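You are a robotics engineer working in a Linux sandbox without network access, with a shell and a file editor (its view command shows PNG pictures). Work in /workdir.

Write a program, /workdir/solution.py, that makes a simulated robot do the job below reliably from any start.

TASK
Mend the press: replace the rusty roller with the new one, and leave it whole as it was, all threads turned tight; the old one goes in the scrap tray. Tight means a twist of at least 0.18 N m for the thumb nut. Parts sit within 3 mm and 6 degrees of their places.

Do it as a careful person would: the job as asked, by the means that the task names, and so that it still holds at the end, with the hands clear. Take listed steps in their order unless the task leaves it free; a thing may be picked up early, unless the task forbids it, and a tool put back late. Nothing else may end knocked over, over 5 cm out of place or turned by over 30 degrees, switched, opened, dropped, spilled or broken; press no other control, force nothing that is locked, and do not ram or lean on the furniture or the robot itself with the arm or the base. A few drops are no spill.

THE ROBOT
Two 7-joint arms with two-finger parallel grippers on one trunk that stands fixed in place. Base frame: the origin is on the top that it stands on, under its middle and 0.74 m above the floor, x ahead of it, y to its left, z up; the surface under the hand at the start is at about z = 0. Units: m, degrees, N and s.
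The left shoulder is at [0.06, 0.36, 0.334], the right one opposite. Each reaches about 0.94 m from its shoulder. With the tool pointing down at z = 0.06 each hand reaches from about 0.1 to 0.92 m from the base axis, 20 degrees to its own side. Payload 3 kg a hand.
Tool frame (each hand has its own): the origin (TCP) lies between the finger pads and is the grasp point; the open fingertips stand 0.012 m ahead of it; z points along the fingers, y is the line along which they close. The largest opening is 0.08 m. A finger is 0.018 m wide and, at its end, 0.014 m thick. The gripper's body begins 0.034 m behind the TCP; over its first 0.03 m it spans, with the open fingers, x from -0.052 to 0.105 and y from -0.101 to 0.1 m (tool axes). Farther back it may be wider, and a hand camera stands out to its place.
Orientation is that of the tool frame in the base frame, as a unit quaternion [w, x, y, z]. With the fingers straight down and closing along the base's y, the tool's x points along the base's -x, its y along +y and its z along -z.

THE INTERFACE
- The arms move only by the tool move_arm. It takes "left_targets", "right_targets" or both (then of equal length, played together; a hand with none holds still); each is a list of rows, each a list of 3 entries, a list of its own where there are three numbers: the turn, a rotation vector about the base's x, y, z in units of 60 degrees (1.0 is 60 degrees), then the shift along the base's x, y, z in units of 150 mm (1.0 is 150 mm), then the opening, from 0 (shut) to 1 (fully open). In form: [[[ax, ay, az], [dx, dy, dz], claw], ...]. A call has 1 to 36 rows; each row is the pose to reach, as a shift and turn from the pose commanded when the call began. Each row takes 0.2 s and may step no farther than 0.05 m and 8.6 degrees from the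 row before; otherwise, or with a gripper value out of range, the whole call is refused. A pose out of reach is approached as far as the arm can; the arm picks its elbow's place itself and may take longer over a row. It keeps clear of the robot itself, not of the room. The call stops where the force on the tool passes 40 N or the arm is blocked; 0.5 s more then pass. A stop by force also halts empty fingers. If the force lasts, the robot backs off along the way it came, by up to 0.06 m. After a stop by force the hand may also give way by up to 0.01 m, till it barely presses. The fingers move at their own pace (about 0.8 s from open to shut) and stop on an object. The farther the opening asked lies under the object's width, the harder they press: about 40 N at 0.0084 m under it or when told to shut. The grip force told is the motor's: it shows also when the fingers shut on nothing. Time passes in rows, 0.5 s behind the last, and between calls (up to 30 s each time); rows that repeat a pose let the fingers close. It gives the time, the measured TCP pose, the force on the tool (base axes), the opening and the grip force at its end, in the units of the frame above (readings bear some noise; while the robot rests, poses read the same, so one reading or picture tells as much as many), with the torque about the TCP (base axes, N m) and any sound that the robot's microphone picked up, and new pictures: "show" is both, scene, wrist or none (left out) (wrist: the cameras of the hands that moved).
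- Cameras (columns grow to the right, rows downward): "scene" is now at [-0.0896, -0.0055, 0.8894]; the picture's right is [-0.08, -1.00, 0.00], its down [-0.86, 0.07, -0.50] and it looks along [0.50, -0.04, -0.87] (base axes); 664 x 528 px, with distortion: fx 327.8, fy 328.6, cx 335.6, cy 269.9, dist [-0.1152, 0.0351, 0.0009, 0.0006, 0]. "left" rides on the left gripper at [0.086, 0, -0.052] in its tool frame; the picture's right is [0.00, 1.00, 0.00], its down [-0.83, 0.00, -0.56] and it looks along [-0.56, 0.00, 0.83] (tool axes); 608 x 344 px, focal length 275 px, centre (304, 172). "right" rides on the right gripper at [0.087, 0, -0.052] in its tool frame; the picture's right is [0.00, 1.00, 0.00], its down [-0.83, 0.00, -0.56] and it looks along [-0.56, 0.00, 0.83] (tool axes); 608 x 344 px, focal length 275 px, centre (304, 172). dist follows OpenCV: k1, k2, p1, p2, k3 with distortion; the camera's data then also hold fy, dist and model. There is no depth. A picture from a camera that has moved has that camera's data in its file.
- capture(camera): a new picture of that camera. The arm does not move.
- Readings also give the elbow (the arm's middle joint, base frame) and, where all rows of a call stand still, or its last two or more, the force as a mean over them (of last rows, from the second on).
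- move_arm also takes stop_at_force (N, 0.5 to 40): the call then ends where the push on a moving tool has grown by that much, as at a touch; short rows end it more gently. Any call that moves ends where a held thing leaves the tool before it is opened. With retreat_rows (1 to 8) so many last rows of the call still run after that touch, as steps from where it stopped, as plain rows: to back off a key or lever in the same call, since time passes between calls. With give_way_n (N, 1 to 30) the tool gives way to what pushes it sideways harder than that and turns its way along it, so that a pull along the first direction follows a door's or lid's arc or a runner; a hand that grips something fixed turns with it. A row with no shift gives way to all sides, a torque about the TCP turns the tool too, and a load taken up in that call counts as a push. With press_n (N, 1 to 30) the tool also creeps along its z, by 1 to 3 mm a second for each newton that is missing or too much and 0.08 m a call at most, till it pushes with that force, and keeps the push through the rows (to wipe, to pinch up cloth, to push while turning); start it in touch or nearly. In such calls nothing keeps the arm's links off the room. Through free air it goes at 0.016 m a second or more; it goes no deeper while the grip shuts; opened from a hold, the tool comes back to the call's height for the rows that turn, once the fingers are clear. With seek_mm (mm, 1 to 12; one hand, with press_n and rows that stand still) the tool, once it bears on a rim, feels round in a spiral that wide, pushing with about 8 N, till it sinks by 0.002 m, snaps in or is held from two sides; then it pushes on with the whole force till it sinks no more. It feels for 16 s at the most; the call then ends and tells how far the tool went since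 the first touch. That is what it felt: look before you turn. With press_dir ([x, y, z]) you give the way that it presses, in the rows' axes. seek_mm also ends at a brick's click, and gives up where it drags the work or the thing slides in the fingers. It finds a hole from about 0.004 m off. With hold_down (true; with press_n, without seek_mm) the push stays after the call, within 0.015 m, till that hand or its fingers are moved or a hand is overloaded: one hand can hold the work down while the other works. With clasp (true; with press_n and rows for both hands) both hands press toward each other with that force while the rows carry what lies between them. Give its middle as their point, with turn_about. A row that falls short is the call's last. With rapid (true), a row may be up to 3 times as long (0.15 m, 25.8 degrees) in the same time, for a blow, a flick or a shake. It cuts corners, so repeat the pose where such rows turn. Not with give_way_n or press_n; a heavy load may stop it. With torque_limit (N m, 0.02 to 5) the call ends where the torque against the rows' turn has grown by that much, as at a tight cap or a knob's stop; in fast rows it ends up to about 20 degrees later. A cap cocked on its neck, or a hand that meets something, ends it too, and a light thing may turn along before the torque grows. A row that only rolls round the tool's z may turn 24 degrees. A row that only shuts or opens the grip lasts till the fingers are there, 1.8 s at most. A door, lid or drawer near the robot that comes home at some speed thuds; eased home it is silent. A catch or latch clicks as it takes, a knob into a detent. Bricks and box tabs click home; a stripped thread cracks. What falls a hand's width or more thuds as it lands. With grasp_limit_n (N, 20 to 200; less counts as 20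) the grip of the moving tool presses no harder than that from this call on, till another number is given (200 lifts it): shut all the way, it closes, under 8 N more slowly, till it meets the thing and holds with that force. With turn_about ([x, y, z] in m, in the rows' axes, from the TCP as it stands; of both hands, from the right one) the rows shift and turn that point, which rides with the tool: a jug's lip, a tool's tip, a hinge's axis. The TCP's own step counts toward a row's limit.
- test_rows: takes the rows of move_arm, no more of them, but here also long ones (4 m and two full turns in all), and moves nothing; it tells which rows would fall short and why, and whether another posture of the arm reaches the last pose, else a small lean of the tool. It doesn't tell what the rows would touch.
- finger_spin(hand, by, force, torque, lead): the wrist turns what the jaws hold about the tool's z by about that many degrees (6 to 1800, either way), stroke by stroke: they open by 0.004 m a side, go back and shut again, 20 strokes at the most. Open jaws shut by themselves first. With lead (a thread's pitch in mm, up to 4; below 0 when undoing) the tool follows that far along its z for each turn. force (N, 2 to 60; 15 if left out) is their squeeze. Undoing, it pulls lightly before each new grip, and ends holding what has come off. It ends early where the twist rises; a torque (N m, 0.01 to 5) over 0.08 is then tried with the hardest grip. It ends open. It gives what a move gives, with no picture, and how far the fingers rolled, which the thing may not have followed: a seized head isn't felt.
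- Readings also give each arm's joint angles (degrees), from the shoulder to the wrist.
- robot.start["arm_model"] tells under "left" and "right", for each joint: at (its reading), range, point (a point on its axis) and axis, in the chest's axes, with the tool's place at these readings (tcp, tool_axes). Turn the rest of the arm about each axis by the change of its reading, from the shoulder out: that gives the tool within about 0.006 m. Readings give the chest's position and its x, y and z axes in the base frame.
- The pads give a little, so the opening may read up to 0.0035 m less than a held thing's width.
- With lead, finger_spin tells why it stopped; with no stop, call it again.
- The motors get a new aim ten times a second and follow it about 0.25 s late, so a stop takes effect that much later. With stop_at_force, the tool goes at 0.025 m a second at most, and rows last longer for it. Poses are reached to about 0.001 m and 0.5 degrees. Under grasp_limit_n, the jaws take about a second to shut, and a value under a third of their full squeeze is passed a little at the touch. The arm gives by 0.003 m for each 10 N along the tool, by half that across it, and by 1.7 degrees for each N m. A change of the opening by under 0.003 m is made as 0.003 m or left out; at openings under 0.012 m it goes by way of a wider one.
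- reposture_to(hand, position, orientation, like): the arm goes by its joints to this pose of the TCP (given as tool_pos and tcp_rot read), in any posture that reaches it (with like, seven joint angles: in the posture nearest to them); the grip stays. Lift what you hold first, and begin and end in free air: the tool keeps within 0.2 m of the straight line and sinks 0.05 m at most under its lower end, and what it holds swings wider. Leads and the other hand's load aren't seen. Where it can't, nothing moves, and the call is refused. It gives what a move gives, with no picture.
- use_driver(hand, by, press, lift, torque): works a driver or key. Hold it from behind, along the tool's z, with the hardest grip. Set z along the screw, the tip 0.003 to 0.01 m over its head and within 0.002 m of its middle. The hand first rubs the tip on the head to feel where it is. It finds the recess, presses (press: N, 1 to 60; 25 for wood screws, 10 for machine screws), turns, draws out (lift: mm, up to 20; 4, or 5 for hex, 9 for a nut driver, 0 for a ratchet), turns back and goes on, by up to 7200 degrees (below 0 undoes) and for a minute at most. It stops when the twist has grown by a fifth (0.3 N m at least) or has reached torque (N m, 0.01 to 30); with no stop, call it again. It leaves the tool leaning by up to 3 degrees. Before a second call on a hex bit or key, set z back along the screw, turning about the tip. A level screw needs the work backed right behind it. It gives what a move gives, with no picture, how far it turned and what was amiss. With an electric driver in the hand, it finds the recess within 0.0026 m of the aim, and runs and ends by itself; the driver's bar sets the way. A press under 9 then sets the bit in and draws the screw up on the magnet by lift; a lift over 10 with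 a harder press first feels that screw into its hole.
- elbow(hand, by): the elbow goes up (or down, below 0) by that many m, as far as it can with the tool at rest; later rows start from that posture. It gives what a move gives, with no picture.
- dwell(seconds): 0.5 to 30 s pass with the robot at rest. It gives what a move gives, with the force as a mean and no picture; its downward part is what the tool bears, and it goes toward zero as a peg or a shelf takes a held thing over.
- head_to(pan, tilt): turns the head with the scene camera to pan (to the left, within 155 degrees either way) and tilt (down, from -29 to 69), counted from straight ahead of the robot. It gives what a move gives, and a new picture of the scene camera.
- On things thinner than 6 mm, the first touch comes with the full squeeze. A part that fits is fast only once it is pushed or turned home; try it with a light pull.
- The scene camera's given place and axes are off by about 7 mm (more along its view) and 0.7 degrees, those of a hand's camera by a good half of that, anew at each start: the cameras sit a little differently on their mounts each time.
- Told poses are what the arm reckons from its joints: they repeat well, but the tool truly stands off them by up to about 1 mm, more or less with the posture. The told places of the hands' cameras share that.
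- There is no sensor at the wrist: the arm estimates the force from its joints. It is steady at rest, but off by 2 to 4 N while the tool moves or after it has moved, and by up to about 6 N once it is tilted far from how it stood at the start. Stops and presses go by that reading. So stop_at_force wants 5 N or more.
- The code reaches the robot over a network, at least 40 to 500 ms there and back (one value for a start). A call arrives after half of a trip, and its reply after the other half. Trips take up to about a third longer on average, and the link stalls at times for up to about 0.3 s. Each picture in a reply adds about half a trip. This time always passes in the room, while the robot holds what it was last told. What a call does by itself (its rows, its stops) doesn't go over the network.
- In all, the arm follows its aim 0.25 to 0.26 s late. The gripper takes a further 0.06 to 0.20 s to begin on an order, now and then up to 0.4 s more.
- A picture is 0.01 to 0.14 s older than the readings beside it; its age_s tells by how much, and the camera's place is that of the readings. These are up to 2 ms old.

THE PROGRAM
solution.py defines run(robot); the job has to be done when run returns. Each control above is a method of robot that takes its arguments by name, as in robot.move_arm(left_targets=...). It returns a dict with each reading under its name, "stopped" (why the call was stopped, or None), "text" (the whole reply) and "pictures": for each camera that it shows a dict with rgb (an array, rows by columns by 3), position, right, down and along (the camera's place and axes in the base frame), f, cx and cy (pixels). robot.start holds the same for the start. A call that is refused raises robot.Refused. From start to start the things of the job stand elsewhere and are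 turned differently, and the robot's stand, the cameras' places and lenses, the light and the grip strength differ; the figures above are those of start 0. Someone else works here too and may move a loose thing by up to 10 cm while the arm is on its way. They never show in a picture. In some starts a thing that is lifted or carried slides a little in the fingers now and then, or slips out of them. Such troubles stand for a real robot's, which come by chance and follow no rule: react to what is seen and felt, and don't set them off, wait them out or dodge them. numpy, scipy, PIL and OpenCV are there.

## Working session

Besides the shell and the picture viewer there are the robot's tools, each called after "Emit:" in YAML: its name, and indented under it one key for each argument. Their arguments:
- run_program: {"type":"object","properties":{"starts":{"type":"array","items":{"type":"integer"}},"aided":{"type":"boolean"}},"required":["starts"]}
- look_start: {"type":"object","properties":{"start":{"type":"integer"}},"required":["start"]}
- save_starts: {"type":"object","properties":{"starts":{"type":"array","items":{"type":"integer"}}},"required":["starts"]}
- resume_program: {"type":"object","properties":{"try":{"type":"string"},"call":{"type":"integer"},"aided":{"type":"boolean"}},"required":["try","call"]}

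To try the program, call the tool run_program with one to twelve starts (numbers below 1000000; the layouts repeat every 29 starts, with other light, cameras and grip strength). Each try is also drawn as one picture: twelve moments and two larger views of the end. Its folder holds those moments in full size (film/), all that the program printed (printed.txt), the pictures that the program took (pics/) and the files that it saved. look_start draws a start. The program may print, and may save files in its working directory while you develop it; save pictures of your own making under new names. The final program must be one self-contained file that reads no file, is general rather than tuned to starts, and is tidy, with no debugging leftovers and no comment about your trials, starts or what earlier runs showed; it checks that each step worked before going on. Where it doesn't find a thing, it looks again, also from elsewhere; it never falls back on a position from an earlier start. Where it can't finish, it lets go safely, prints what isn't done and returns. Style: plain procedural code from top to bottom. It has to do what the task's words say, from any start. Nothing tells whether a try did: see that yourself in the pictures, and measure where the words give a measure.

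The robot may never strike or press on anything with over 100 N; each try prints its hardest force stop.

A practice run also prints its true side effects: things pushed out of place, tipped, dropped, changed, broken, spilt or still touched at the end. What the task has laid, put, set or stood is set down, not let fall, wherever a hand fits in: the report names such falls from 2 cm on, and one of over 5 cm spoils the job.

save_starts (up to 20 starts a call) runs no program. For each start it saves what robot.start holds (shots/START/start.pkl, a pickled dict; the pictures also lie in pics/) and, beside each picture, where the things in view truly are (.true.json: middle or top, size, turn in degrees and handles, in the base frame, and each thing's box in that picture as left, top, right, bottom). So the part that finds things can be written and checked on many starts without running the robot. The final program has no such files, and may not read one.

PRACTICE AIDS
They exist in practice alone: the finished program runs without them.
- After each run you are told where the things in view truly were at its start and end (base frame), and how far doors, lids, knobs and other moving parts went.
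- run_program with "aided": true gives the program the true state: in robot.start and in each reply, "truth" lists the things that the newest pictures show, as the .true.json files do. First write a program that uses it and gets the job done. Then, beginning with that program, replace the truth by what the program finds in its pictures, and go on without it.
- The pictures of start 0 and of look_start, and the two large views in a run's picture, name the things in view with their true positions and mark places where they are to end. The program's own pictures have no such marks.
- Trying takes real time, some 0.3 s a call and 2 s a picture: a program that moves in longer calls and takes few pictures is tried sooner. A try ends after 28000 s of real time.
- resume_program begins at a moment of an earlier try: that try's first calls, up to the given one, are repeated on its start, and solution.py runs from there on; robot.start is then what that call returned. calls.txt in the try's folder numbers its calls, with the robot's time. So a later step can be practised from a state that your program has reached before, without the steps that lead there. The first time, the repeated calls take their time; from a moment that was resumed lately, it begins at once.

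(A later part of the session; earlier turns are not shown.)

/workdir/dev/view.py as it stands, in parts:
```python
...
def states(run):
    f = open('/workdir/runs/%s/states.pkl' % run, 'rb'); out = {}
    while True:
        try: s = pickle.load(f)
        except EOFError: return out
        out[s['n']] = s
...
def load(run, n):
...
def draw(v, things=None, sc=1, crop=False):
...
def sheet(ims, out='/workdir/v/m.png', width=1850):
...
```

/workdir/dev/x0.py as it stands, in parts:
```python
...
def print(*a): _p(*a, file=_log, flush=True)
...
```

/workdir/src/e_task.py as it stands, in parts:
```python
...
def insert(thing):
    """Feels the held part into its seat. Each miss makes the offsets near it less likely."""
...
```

```bash
cd /workdir && grep -v "test:" runs/024_start51/log.txt | awk '/===== 2 /{p=1} p' | cut -c1-200 | head -44; echo; grep -v "test:" runs/024_start50/log.txt | awk '/===== 10 /{p=1} p' | grep -v "search\|there press" | cut -c1-200 | head -24; echo;  grep -v "test:" runs/024_start53/log.txt | awk '/===== 10 /{p=1} p' | grep -v "there press"| cut -c1-250 | head -70
```

```text
  111.8 #51   ===== 2 take_off cover real 188
  111.8 #52   grip [-0.0 -0.0 46.0|-90.0 0.0 180.0] 0.014 tool [355.1 -49.9 177.3|-89.9 0.0 180.0]
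  114.3 #54   there press True [355.3 -49.3 9.3|0.1 0.0 0.0] err(0.3 0.7 0.3) yaw-90 tilt0/0 0.97 0.38 0.07 0.02
  121.2 #57   jaws 0.0137 [355.6 -49.4 177.7|-90.0 -0.3 179.8] [0.3, 0.2, 0.5] [44.0, -4.6, 2.5, 150.2, 0.1, 34.6, -43.7]
  124.0 #59   hold [0.7 -0.3 46.5|-89.9 0.2 -179.9] err(0.5 -0.3 -0.2) yaw-90 tilt0/0 0.81
  124.0 #60   parking [336.1 140.0 9.6|-0.1 -0.2 0.1]
  125.6 #63   *** injected cover [0.3396, 0.0994, 0.2192]
  125.6 #63   !! move_arm injected: the held thing left the tool [] [48.7, 6.8, 10.0, 128.1, -1.5, 45.0, -30.2]
  129.4 #63   XX Setback the cover slipped out of the fingers
  129.4 #63   find cover
  134.9 #67     search cover 1 0.59 [224.7 157.5 60.7|47.8 4.5 -179.1] err(-3.9 -3.7 1.8) yaw139 tilt151/175
  156.5 #81     search cover 3 0.79 [229.6 163.2 27.6|-131.2 29.0 0.4] err(-5.5 -5.8 15.5) yaw139 tilt151/29
  156.5 #81     search cover 3 0.79 [229.6 163.2 27.6|-131.2 29.0 0.4] err(-5.5 -5.8 15.5) yaw139 tilt151/29
  156.5 #81     search cover 3 0.92 [219.3 151.6 56.0|-131.2 28.9 -179.9] err(0.2 0.6 0.1) yaw139 tilt151/151
  156.5 #81   -> [219.3 151.6 56.0|-131.2 28.9 -179.9] err(0.3 0.6 0.1) yaw139 tilt151/151
  185.4 #85   there press True [355.2 -49.4 9.3|0.0 0.0 0.0] err(0.2 0.6 0.3) yaw-90 tilt0/0 0.80 0.80 0.12 0.02
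  185.4 #86   grip [-30.7 -76.0 1.3|180.0 -77.4 0.0] 0.0029999999999974145 tool [294.5 122.2 69.8|48.7 48.5 179.9]
  201.8 #90   there cover True [218.8 151.1 56.0|-131.5 28.9 -179.9] err(-0.1 0.1 0.1) yaw139 tilt151/151 0.58 0.13 0.28 0.06
  208.4 #93   jaws 0.0 [294.4 121.3 69.6|48.2 48.5 179.8] [-1.4, 0.1, 1.7] [55.9, 49.2, 5.8, 85.0, 5.5, 93.4, -168.8]
  210.0 #94   jaws 0.018 [294.4 121.3 69.6|48.2 48.5 179.8] [-1.5, 0.0, 1.8] [55.9, 49.2, 5.8, 85.0, 5.5, 93.4, -168.8]
  213.0 #96   XX Setback the fingers did not get the cover
  213.0 #96   find cover
  224.3 #101    search cover 1 0.88 [222.6 172.0 59.3|-165.3 -0.4 -177.4] err(-0.2 1.8 0.3) yaw105 tilt180/177
  249.0 #115    search cover 3 0.97 [223.6 169.4 58.6|-165.3 0.0 179.9] err(0.6 0.4 -0.4) yaw105 tilt180/180
  249.0 #115    search cover 3 0.97 [223.6 169.4 58.6|-165.3 0.0 179.9] err(0.6 0.4 -0.4) yaw105 tilt180/180
  249.0 #115    search cover 3 0.97 [223.6 169.4 58.6|-165.3 0.0 179.9] err(0.6 0.4 -0.4) yaw105 tilt180/180
  249.0 #115  -> [223.6 169.4 58.6|-165.3 0.0 179.9] err(0.6 0.4 -0.4) yaw105 tilt180/180
  276.1 #119  there press True [354.8 -49.7 9.3|0.1 0.0 0.0] err(-0.2 0.3 0.3) yaw-90 tilt0/0 0.81 0.81 0.40 0.06
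  276.1 #121  grip [-36.0 -21.9 7.2|90.0 -34.5 0.0] 0.0030000000000063518 tool [183.2 181.5 51.4|-75.3 34.6 -180.0]
  287.0 #124  there cover True [223.8 168.1 58.6|14.7 -0.0 -179.9] err(0.8 -0.9 -0.4) yaw105 tilt180/180 0.72 0.20 0.19 0.14
  293.7 #127  jaws 0.0029 [183.2 182.0 55.3|-75.1 35.2 -179.4] [1.4, -0.7, 2.5] [75.3, 29.3, 4.8, 124.2, 116.2, 13.2, -139.3]
  296.5 #129  hold [19.4 -36.6 -15.6|-90.1 1.0 -34.8] err(2.9 -6.9 -1.5) yaw105 tilt180/179 0.30 0.96
  296.5 #130  parking [567.4 -168.3 83.8|99.5 -7.4 93.6]
  318.8 #136  hold [20.1 -36.0 -16.4|-90.6 0.8 -35.0] err(2.0 -0.9 8.6) yaw124 tilt93/93 0.90
  322.9 #139  hold [19.6 -35.8 -16.0|-90.9 0.8 -35.1] err(2.3 -1.0 8.4) yaw121 tilt93/93 0.85
  324.9 #141  hold [19.8 -35.8 -16.1|-90.9 0.8 -35.1] err(2.1 -1.0 8.6) yaw124 tilt93/93 0.81
  329.4 #144  reposture [123.6, 24.1, -98.5, 137.5, 123.4, 8.8, 90.3] [45.6, -22.2, 0.7, 137.6, 0.3, 64.4, -45.4] None
  334.8 #148  parking [331.6 164.6 92.3|9.9 -6.7 93.2]
  342.6 #151  hold [19.8 -36.0 -16.0|-90.8 0.8 -35.0] err(0.1 -2.1 8.7) yaw34 tilt93/93 0.86
  346.7 #154  hold [19.5 -36.1 -15.8|-90.7 1.0 -35.0] err(-0.1 -1.9 7.8) yaw32 tilt93/93 0.88
  348.8 #156  hold [20.1 -36.0 -16.3|-90.7 0.7 -35.0] err(-0.3 -1.5 8.6) yaw32 tilt93/93 0.84
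  350.5 #160  parking [136.6 112.3 83.4|-80.4 -6.8 93.3]
  358.2 #164  hold [20.0 -36.0 -16.5|-90.6 0.5 -35.0] err(-1.8 0.4 9.1) yaw-56 tilt93/93 0.80
  362.2 #167  hold [20.0 -35.8 -16.5|-90.7 0.6 -35.0] err(-1.9 1.0 8.6) yaw-57 tilt93/93 0.80

 1642.8 #648  ===== 10 g left bearing block real 2167
 1647.3 #653  grip [2.9 0.2 20.4|84.4 10.2 -156.3] 0.030186287780185426 tool [285.4 122.0 28.6|86.9 7.9 -153.4]
 1663.1 #657  find left bearing block
 1665.9 #659    reposture [4.7, 23.1, 58.1, 104.8, 1.9, 80.4, -201.7] [55.9, -20.6, 0.0, 136.3, -0.2, 64.4, -44.9] None
 1705.2 #678  -> [280.8 121.9 8.3|1.3 4.0 0.8] err(-0.5 0.7 -0.7) yaw-90 tilt0/4
 1705.2 #678  there left bearing block False [280.8 121.9 8.3|1.3 4.0 0.8] err(-0.5 0.7 -0.7) yaw-90 tilt0/4 0.70 0.39 0.46 0.43
 1721.9 #683  grip [-0.0 9.1 25.5|90.0 1.7 180.0] 0.02399999999999616 tool [282.3 130.7 33.8|91.4 0.9 -176.0]
 1736.6 #687  there left bearing block True [281.0 122.2 8.3|0.6 4.0 0.8] err(-0.3 1.0 -0.7) yaw-90 tilt0/4 0.75 0.75 0.44 0.75
 1746.4 #693  XX Setback the fingers met something on their way to the left bearing block
 1746.4 #693  find left bearing block
 1783.1 #718  -> [281.4 121.2 8.5|2.4 2.7 -0.3] err(-0.1 0.3 -0.5) yaw-90 tilt0/3
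 1800.3 #723  grip [3.0 0.1 19.5|84.5 3.8 -152.1] 0.02938085025602998 tool [285.3 121.6 27.9|87.1 4.3 -149.5]
 1816.2 #727  find left bearing block
 1819.2 #729    reposture [-8.5, 34.3, 73.9, 106.3, -5.9, 78.9, -196.8] [56.3, -20.9, -0.3, 136.6, -0.2, 64.2, -44.8] None
 1852.0 #747  -> [281.5 121.9 8.5|1.5 2.5 0.9] err(-0.0 0.7 -0.5) yaw-90 tilt0/3
 1852.0 #747  there left bearing block False [281.5 121.9 8.5|1.5 2.5 0.9] err(-0.0 0.7 -0.5) yaw-90 tilt0/3 0.72 0.47 0.46 0.00
 1869.8 #752  grip [3.0 1.7 20.3|85.8 7.6 -156.2] 0.029905864929688053 tool [285.3 123.3 28.6|87.6 6.8 -153.6]
 1885.1 #756  find left bearing block
 1887.9 #758    reposture [0.5, 25.7, 63.6, 105.3, -1.1, 79.5, -200.5] [56.2, -20.7, -0.4, 136.4, -0.2, 64.3, -44.9] None
 1920.7 #776  -> [281.7 121.8 8.7|1.6 2.1 0.2] err(0.1 0.7 -0.4) yaw-90 tilt0/2
 1920.7 #776  there left bearing block False [281.7 121.8 8.7|1.6 2.1 0.2] err(0.1 0.7 -0.4) yaw-90 tilt0/2 0.73 0.53 0.35 0.61
 1937.3 #781  grip [2.2 0.7 20.3|105.6 2.8 -160.3] 0.03186318890322621 tool [284.6 122.5 28.9|107.3 2.0 -158.4]
 1952.6 #785  there left bearing block True [281.6 122.6 8.7|0.0 2.1 0.2] err(0.0 1.6 -0.4) yaw-90 tilt0/2 0.75 0.76 0.32 0.26
 1962.5 #791  XX Setback the fingers met something on their way to the left bearing block

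 1387.3 #518  ===== 10 g left bearing block real 1789
 1389.2 #520  reposture [20.7, -21.1, 33.3, 142.4, 15.1, 55.9, -45.7] [56.2, -20.7, -0.4, 136.4, -0.1, 64.5, -44.9] None
 1395.0 #525  grip [-0.0 0.0 23.0|180.0 0.0 180.0] 0.021 tool [415.4 -132.0 32.2|179.4 -0.4 179.6]
 1406.4 #528  there left bearing block True [415.3 -131.8 9.2|-0.9 0.4 0.4] err(-1.6 -0.9 0.2) yaw90 tilt0/1 0.88 0.89 0.88 0.20
 1412.4 #531  jaws 0.0199 [416.1 -131.8 32.7|179.3 -0.3 179.4] [-0.2, -1.5, -1.2] [30.1, 19.9, 2.2, 149.8, 0.2, 10.3, 32.7]
 1415.2 #533  hold [-0.6 -0.2 24.4|179.9 1.2 179.9] err(-0.1 -0.4 -1.0) yaw90 tilt0/1 0.80
 1417.3 #536  *** injected left bearing block [0.3047, 0.0598, 0.1926]
 1417.3 #536  !! move_arm injected: the held thing left the tool [] [40.5, 2.3, 19.0, 138.8, 0.7, 39.7, 59.5]
 1421.8 #536  XX Setback the left bearing block slipped out of the fingers
 1421.8 #536  find left bearing block
 1427.1 #540    search left bearing block 1 0.83 [204.2 -17.1 17.5|19.1 1.1 -89.8] err(-1.4 0.3 -1.5) yaw-69 tilt90/90
 1447.6 #554    search left bearing block 3 0.88 [205.6 -17.8 18.5|18.9 -0.3 -89.6] err(0.0 -0.4 -0.4) yaw-69 tilt90/90
 1447.6 #554    search left bearing block 3 0.88 [205.6 -17.8 18.5|18.9 -0.4 -89.5] err(0.1 -0.4 -0.4) yaw-69 tilt90/90
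 1447.6 #554    search left bearing block 3 0.88 [205.6 -17.8 18.5|18.9 -0.5 -89.6] err(0.0 -0.4 -0.4) yaw-69 tilt90/90
 1447.6 #554  -> [205.6 -17.8 18.5|18.9 -0.4 -89.6] err(0.1 -0.4 -0.4) yaw-69 tilt90/90
 1466.0 #559  grip [-5.5 -13.2 11.5|163.4 0.7 92.8] 0.022341814432989365 tool [196.6 -8.8 31.8|-160.5 17.0 -177.4]
 1476.3 #562  there left bearing block True [206.8 -17.6 18.5|20.6 -0.4 -89.6] err(0.9 -0.3 -0.4) yaw-69 tilt90/90 0.85 0.86 0.86 0.83
 1482.3 #565  jaws 0.0213 [197.5 -9.0 31.8|-158.9 17.2 -177.6] [-1.0, -2.3, -0.8] [-60.0, -25.9, 136.5, 161.4, -11.4, -7.8, 71.2]
 1485.2 #567  hold [-1.3 -11.0 14.4|179.9 -17.3 93.3] err(1.0 -0.4 0.4) yaw11 tilt90/89 0.66
 1485.2 #567  XX Setback the left bearing block has to be set down and taken afresh
 1488.4 #569  reposture [38.5, -39.8, 36.2, 158.4, 11.0, 46.1, 41.9] [55.3, -20.9, 0.3, 136.5, 0.2, 64.1, -44.9] None
 1491.2 #570  parking [520.9 -154.4 9.7|-171.9 23.4 -58.4]
 1500.5 #573  hold [-2.0 -11.0 14.8|179.8 -16.6 93.2] err(-0.6 -0.9 -1.2) yaw132 tilt62/61 0.68
 1506.1 #576  jaws 0.0301 [520.2 -157.8 27.4|0.3 -8.7 153.8] [-0.9, -1.6, -0.5] [47.4, 31.5, -18.0, 128.5, -33.1, 32.9, -117.1]
 1509.1 #578  find left bearing block
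 1511.5 #580    reposture [48.1, -0.2, -12.8, 124.1, -28.1, 67.8, -129.2] [55.9, -20.8, -0.2, 136.4, 0.0, 64.4, -44.7] None
 1519.2 #584    search left bearing block 1 0.95 [526.7 -153.9 11.0|4.0 3.5 97.7] err(-1.6 1.2 -0.5) yaw96 tilt90/98
 1535.9 #595    search left bearing block 3 0.91 [527.2 -155.1 9.1|5.0 0.1 90.0] err(-0.8 -0.1 -0.9) yaw96 tilt90/90
 1535.9 #595    search left bearing block 3 0.91 [527.2 -155.1 9.0|5.0 0.2 89.8] err(-0.8 -0.1 -1.0) yaw96 tilt90/90
 1535.9 #595    search left bearing block 3 0.91 [527.2 -155.1 9.0|5.0 0.2 89.8] err(-0.8 -0.1 -1.0) yaw96 tilt90/90
 1535.9 #595  -> [527.2 -155.1 9.0|-175.0 -0.2 -89.8] err(-0.8 -0.1 -1.0) yaw96 tilt90/90
 1550.7 #600  grip [-0.0 13.4 16.4|-90.0 -61.8 180.0] 0.02400000000000541 tool [528.7 -171.4 22.5|-85.1 27.9 179.8]
 1559.3 #603  there left bearing block True [527.6 -153.5 9.0|5.5 0.2 89.8] err(-0.3 1.6 -1.0) yaw96 tilt90/90 0.89 0.30 0.36 0.80
 1565.3 #606  jaws 0.0234 [529.3 -169.5 22.4|-84.7 28.1 179.6] [0.2, -1.5, -0.4] [48.8, 34.5, -30.1, 128.5, 79.6, 44.0, -142.3]
 1568.1 #608  hold [-6.6 -0.2 19.5|-90.1 0.2 -123.1] err(-0.2 0.3 -1.2) yaw102 tilt90/85 0.78
 1568.1 #608  XX Setback the left bearing block has to be set down and taken afresh
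 1568.1 #614  parking [520.0 -174.9 3.6|0.0 -0.1 27.9]
 1574.3 #617  hold [-6.7 -0.2 20.0|-90.1 0.3 -123.7] err(0.3 -0.9 -1.8) yaw90 tilt33/27 0.85
 1579.7 #620  jaws 0.0322 [520.3 -171.1 21.9|-90.1 -28.3 -180.0] [-0.4, -1.9, -0.6] [87.0, 55.2, -53.7, 124.1, 31.1, 42.6, -76.7]
 1582.6 #622  find left bearing block
 1590.8 #625    reposture [14.1, -49.8, -44.1, 138.4, -32.3, 83.2, -14.0] [56.9, -20.9, -1.1, 136.5, -0.5, 64.2, -44.5] None
 1599.3 #629    search left bearing block 1 0.73 [530.5 -193.4 13.0|51.5 -84.7 -54.5] err(-0.4 0.2 3.6) yaw90 tilt90/87
 1621.4 #643    search left bearing block 3 0.85 [520.2 -182.0 9.3|0.2 -0.1 87.7] err(0.2 0.0 -0.3) yaw90 tilt90/88
 1621.4 #643    search left bearing block 3 0.85 [520.2 -182.0 9.2|0.2 -0.2 87.8] err(0.2 -0.0 -0.4) yaw90 tilt90/88
 1621.4 #643    search left bearing block 3 0.85 [520.2 -182.0 9.2|0.3 -0.3 87.8] err(0.2 -0.0 -0.3) yaw90 tilt90/88
 1621.4 #643  -> [520.2 -182.0 9.2|0.3 -0.3 87.8] err(0.2 -0.0 -0.4) yaw90 tilt90/88
 1637.8 #649  grip [-0.0 9.3 19.8|90.0 66.8 -180.0] 0.0239999999999974 tool [520.2 -201.5 19.2|90.4 -21.1 179.7]
 1637.8 #650  !! move_arm None ['left hand out of reach, approached as far as the arm can: row 11 (row 11: the arm is stretched; short by 0.006 m and 0.0 degrees)'] [55.3, 60.2, -0.2, 32.5, -11.6, 103.6, -35.8]
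 1644.4 #650  XX Setback the arm fell short
 1644.4 #651  !! move_arm None ['left hand out of reach, approached as far as the arm can: row 2 (row 2: the arm is stretched; short by 0.016 m and 0.0 degrees)'] [56.0, 62.9, -2.2, 26.2, -10.2, 107.0, -36.9]
 1645.4 #651  XX Setback the arm fell short
 1646.5 #653  reposture [55.5, 44.4, 0.1, 55.3, -11.6, 96.9, -34.2] [55.0, -20.7, 0.6, 136.3, 0.4, 64.4, -45.6] None
 1653.2 #659  grip [-0.0 10.3 19.3|90.0 68.4 180.0] 0.02400000000000143 tool [520.2 -200.9 20.2|90.4 -19.4 179.7]
 1653.2 #660  !! move_arm None ['left hand out of reach, approached as far as the arm can: row 12 (row 12: the arm is stretched; short by 0.007 m and 0.0 degrees)'] [56.0, 62.3, -3.2, 28.7, -8.6, 104.4, -36.8]
 1660.2 #660  XX Setback the arm fell short
 1660.2 #661  !! move_arm None ['left hand out of reach, approached as far as the arm can: row 2 (row 2: the arm is stretched; short by 0.017 m and 0.0 degrees)'] [56.1, 63.5, -3.9, 25.3, -8.2, 106.6, -37.2]
 1661.1 #661  XX Setback the arm fell short
 1662.3 #663  reposture [57.0, 44.3, -3.2, 55.5, -9.0, 95.7, -35.1] [54.5, -20.6, 1.3, 136.2, 0.3, 64.5, -45.2] None
 1678.5 #670  grip [-0.0 15.3 16.8|-90.0 -59.1 180.0] 0.023999999999995008 tool [520.2 -198.3 25.2|-89.6 28.8 -179.7]
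 1687.0 #673  there left bearing block True [520.8 -181.8 9.2|0.1 -0.3 87.8] err(0.8 0.2 -0.4) yaw90 tilt90/88 0.92 0.27 0.32 0.31
 1693.0 #676  jaws 0.0231 [520.7 -198.0 24.7|-89.6 28.7 -179.6] [0.4, -1.2, -0.5] [76.0, 52.2, -60.2, 132.6, 98.6, 66.3, -144.0]
 1695.8 #678  hold [-6.2 -0.0 22.7|-90.0 -0.2 -124.0] err(0.8 0.5 -1.4) yaw81 tilt90/85 0.79
 1695.8 #678  XX Setback the left bearing block has to be set down and taken afresh
 1698.9 #687  XX GiveUp the left bearing block cannot be dealt with
 1698.9 #689  reposture [109.3, 39.3, -108.3, 133.5, 67.5, 79.9, -120.5] [56.6, -20.3, -0.7, 136.0, -0.5, 64.4, -44.7] None
 1703.4 #690  parking [558.9 -180.0 0.9|89.5 0.1 6.0]
 1713.9 #693  hold [-5.7 0.1 23.1|-89.9 -0.4 -125.7] err(1.5 -0.9 -1.8) yaw180 tilt12/5 0.90
 1719.3 #696  jaws 0.0322 [546.1 -179.9 19.3|-0.3 -48.4 -179.9] [-0.4, -1.9, -0.9] [34.1, 31.1, -10.3, 131.9, -149.7, 30.5, -5.3]
 1723.0 #699  there left bearing block True [554.0 -180.2 0.9|89.5 0.1 6.0] err(-1.9 -1.2 0.9) yaw180 tilt0/6 0.73 0.73 0.73 0.25
 1736.3 #702  END real 2177 looks 128
```

```bash
cd /workdir && cat > /tmp/t.py <<'EOF'
import sys; sys.path.insert(0,'/workdir/dev')
from view import *
ims=[]
for r,ns in (('024_start51',(129,136)),('024_start50',(657,687)),('024_start43',(324,330)),('024_start53',(608,617)),('024_start44',())):
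    S=list(states(r))
    for n in ns:
        n=min(S,key=lambda k:abs(k-n)); ims.append(draw(load(r,n)))
r='024_start46'; S=states(r); print([k for k in S if k>538])
ims.append(draw(load(r,[k for k in S if S[k]['things']['right thumb nut'][0] is not None and S[k]['things']['right thumb nut'][0][1,3]<-.35][1])))
sheet(ims)
EOF
python3 /tmp/t.py; grep -v "test:" runs/024_start46/log.txt | awk '/#538/{p=1} p' | cut -c1-200 | head -16;  awk '/#678/{p=1} p' runs/024_start53/log.txt | cut -c1-300 | head -12; grep -v "test:" runs/024_start44/log.txt | awk '/===== 9 /{p=1} p' | grep -v reposture | cut -c1-150 | head -40
```

```text
[543, 547, 550, 554, 560, 567, 573, 579, 585, 592, 598, 604, 610, 616, 622, 628]
 1654.1 #538    search right thumb nut 1 0.20 [529.9 283.6 13.5|146.3 88.4 -4.6] err(148.0 177.5 -133.3) yaw-169 tilt0/88
 1666.0 #543    search right thumb nut 1 0.83 [455.0 -394.2 14.9|-125.4 88.4 -12.2] err(0.8 3.5 2.1) yaw158 tilt90/88
 1678.0 #550    search right thumb nut 2 0.78 [447.9 -412.3 12.6|-28.2 -76.8 -83.3] err(-0.1 0.1 -0.2) yaw158 tilt90/88
 1678.0 #550    search right thumb nut 2 0.77 [447.8 -412.4 12.7|-23.3 -75.0 -88.4] err(-0.3 -0.0 -0.2) yaw158 tilt90/90
 1678.0 #550    search right thumb nut 2 0.77 [447.8 -412.4 12.8|-23.2 -75.0 -88.6] err(-0.3 -0.0 -0.2) yaw158 tilt90/90
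 1678.0 #550  -> [447.8 -412.4 12.7|154.8 83.0 86.7] err(-0.2 -0.0 -0.2) yaw158 tilt90/90
 1690.2 #554  there press True [355.4 49.8 9.5|-0.0 0.0 0.0] err(0.4 -0.2 0.5) yaw-90 tilt0/0 0.83 0.84 0.09 0.08
 1690.2 #554  XX Setback the hand cannot get at the right thumb nut
 1695.2 #556  reposture [58.9, -17.1, -12.8, 141.7, -4.4, 55.0, -48.4] [51.6, -8.5, 2.5, 124.1, 0.2, 64.3, -45.1] None
 1701.3 #560  there press True [355.3 49.7 9.5|0.0 0.0 0.0] err(0.3 -0.3 0.5) yaw-90 tilt0/0 0.83 0.83 0.09 0.84
 1701.3 #561  XX Setback the hand cannot get at the right thumb nut
 1706.4 #563  reposture [47.0, -16.8, -1.1, 141.8, -0.5, 54.8, -51.3] [49.9, -8.4, 4.1, 124.1, 0.5, 64.3, -45.4] None
 1712.5 #567  there press True [355.2 50.0 9.5|0.1 0.0 0.0] err(0.2 -0.0 0.5) yaw-90 tilt0/0 0.82 0.82 0.82 0.09
 1712.5 #567  XX Setback the hand cannot get at the right thumb nut
 1717.5 #569  reposture [45.5, -16.7, 0.3, 141.8, 0.1, 55.0, -52.1] [48.4, -8.4, 5.6, 123.9, 0.9, 64.5, -45.6] None
 1723.9 #573  there press True [355.5 49.7 9.5|-0.1 0.0 0.0] err(0.5 -0.3 0.5) yaw-90 tilt0/0 0.83 0.82 0.58 0.83
 1695.8 #678  hold [-6.2 -0.0 22.7|-90.0 -0.2 -124.0] err(0.8 0.5 -1.4) yaw81 tilt90/85 0.79
 1695.8 #678  XX Setback the left bearing block has to be set down and taken afresh
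 1698.9 #687  XX GiveUp the left bearing block cannot be dealt with
 1698.9 #689  reposture [109.3, 39.3, -108.3, 133.5, 67.5, 79.9, -120.5] [56.6, -20.3, -0.7, 136.0, -0.5, 64.4, -44.7] None
 1703.4 #690  parking [558.9 -180.0 0.9|89.5 0.1 6.0]
 1713.9 #693  hold [-5.7 0.1 23.1|-89.9 -0.4 -125.7] err(1.5 -0.9 -1.8) yaw180 tilt12/5 0.90
 1719.3 #696  jaws 0.0322 [546.1 -179.9 19.3|-0.3 -48.4 -179.9] [-0.4, -1.9, -0.9] [34.1, 31.1, -10.3, 131.9, -149.7, 30.5, -5.3]
 1723.0 #699  there left bearing block True [554.0 -180.2 0.9|89.5 0.1 6.0] err(-1.9 -1.2 0.9) yaw180 tilt0/6 0.73 0.73 0.73 0.25
 1736.3 #702  END real 2177 looks 128
 1069.2 #319  ===== 9 g new roller real 1367
 1088.4 #325  there press True [304.6 -50.3 9.3|0.1 0.0 0.0] err(-0.4 -0.3 0.3) yaw-90 tilt0/0 0.88 0.89 0.10 0.88
 1088.4 #326  grip [0.0 0.0 3.0|90.0 0.0 180.0] 0.032 tool [258.9 -289.8 28.2|90.7 0.0 180.0]
 1102.2 #329  there new roller True [256.4 -289.4 25.2|-0.3 0.0 0.0] err(1.4 0.6 0.2) yaw-90 tilt11/0 0.65 0.65 0.13 0.54
 1109.7 #332  jaws 0.0313 [255.6 -289.6 28.0|89.8 0.0 180.0] [-2.7, 0.2, 1.0] [57.2, 49.6, 18.0, 93.7, -21.4, 40.2, -4.3]
 1113.9 #334  hold [-0.5 -0.1 3.0|89.9 0.0 179.9] err(-0.2 -0.1 0.1) yaw-90 tilt11/0 0.80
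 1120.9 #337  hold [-0.5 -0.1 3.0|89.9 -0.0 179.9] err(-0.6 -0.1 0.5) yaw-90 tilt11/0 0.70
 1120.9 #337  there press True [304.7 -49.8 9.3|-0.1 0.0 0.0] err(-0.3 0.2 0.3) yaw-90 tilt0/0 0.75 0.75 0.09 0.05
 1123.4 #340  *** injected new roller [0.3049, -0.0493, 0.1725]
 1123.4 #340  !! move_arm injected: the held thing left the tool [] [31.7, 3.5, 27.2, 141.5, -2.8, 35.3, -28.9]
 1127.3 #340  XX Setback the new roller slipped out of the fingers
 1127.3 #340  find new roller
 1144.2 #346    search new roller 1 0.48 [469.2 55.1 38.0|-150.8 -22.3 -26.6] err(165.2 105.1 -64.0) yaw-90 tilt11/34
 1167.8 #359    search new roller 3 0.43 [482.7 78.7 19.5|1.2 1.3 3.1] err(178.7 128.7 -82.5) yaw-90 tilt11/3
 1178.2 #363    search new roller 1 0.35 [514.1 15.5 36.0|74.1 26.7 -19.3] err(210.1 65.5 -66.0) yaw-90 tilt11/33
 1195.2 #371    search new roller 2 0.20 [516.0 12.9 34.4|76.5 26.4 -17.5] err(212.0 62.9 -67.6) yaw-90 tilt11/31
 1209.5 #377    search new roller 1 0.16 [101.2 -387.7 17.0|145.9 11.5 0.2] err(-202.8 -337.7 -85.0) yaw-90 tilt11/11
 1218.5 #381    search new roller 1 0.54 [483.1 93.8 17.5|1.0 0.8 1.5] err(179.1 143.8 -84.5) yaw-90 tilt11/2
 1242.0 #394    search new roller 3 0.33 [483.3 64.8 17.5|-0.2 31.9 -0.5] err(179.3 114.8 -84.5) yaw-90 tilt11/32
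 1253.6 #398    search new roller 1 0.40 [15.2 -285.0 17.6|99.9 0.1 3.2] err(-288.8 -235.0 -84.4) yaw-90 tilt11/3
 1287.1 #453    search new roller 1 0.29 [509.8 49.6 14.9|-47.8 0.4 -3.6] err(205.8 99.6 -87.1) yaw-90 tilt11/4
 1307.8 #463    search new roller 2 0.45 [480.7 68.7 36.9|179.8 44.3 0.0] err(176.7 118.7 -65.1) yaw-90 tilt11/44
 1319.7 #467    search new roller 1 0.32 [648.0 -285.0 58.4|-155.5 21.6 -40.8] err(344.0 -235.0 -43.6) yaw-90 tilt11/45
 1333.9 #474    search new roller 1 0.56 [483.3 100.2 17.5|177.8 0.7 3.9] err(179.3 150.2 -84.5) yaw-90 tilt11/4
 1357.3 #487    search new roller 3 0.35 [482.8 78.5 18.5|-179.0 -39.5 -1.4] err(178.8 128.5 -83.5) yaw-90 tilt11/40
 1357.3 #487  -> [480.3 67.6 38.3|-1.1 -0.3 -3.3] err(176.3 117.6 -63.7) yaw-90 tilt11/3
 1366.6 #491  there press True [305.1 -49.5 9.3|0.0 0.0 0.0] err(0.1 0.5 0.3) yaw-90 tilt0/0 0.64 0.64 0.64 0.09
 1366.6 #492  grip [-0.3 -70.1 1.4|97.2 -37.2 167.4] 0.01463687261229732 tool [478.6 -2.3 43.6|96.0 -33.9 167.5]
 1384.7 #496  find new roller
 1397.8 #502    search new roller 1 0.29 [521.7 39.2 17.6|106.2 7.3 -4.7] err(217.7 89.2 -84.4) yaw-90 tilt11/9
 1415.2 #511    search new roller 2 0.44 [482.2 64.4 34.7|178.3 -35.6 2.2] err(178.2 114.4 -67.3) yaw-90 tilt11/36
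 1425.7 #515    search new roller 1 0.42 [476.5 67.4 39.3|-1.5 0.2 -3.7] err(172.5 117.4 -62.7) yaw-90 tilt11/4
 1451.4 #528    search new roller 3 0.45 [478.3 67.2 40.4|-0.4 -0.3 0.9] err(174.3 117.2 -61.6) yaw-90 tilt11/1
 1462.1 #532    search new roller 1 0.52 [483.4 70.0 17.9|179.2 -0.5 1.4] err(179.4 120.0 -84.1) yaw-90 tilt11/1
 1486.0 #545    search new roller 3 0.39 [483.2 68.8 18.2|178.5 0.4 4.1] err(179.2 118.8 -83.8) yaw-90 tilt11/4
 1496.2 #549    search new roller 1 0.41 [17.4 -284.8 16.4|101.0 0.8 -0.3] err(-286.6 -234.8 -85.6) yaw-90 tilt11/1
 1529.0 #604    search new roller 1 0.35 [542.0 23.9 15.6|89.8 -0.6 0.2] err(238.0 73.9 -86.4) yaw-90 tilt11/1
 1548.6 #613    search new roller 2 0.43 [485.1 62.8 18.4|-178.9 0.6 -6.2] err(181.1 112.8 -83.6) yaw-90 tilt11/6
 1558.8 #617    search new roller 1 0.31 [657.9 -325.1 47.9|15.0 -21.1 28.7] err(353.9 -275.1 -54.1) yaw-90 tilt11/35
 1571.2 #624    search new roller 1 0.39 [520.2 37.0 16.0|105.9 -2.9 0.1] err(216.2 87.0 -86.0) yaw-90 tilt11/3
```

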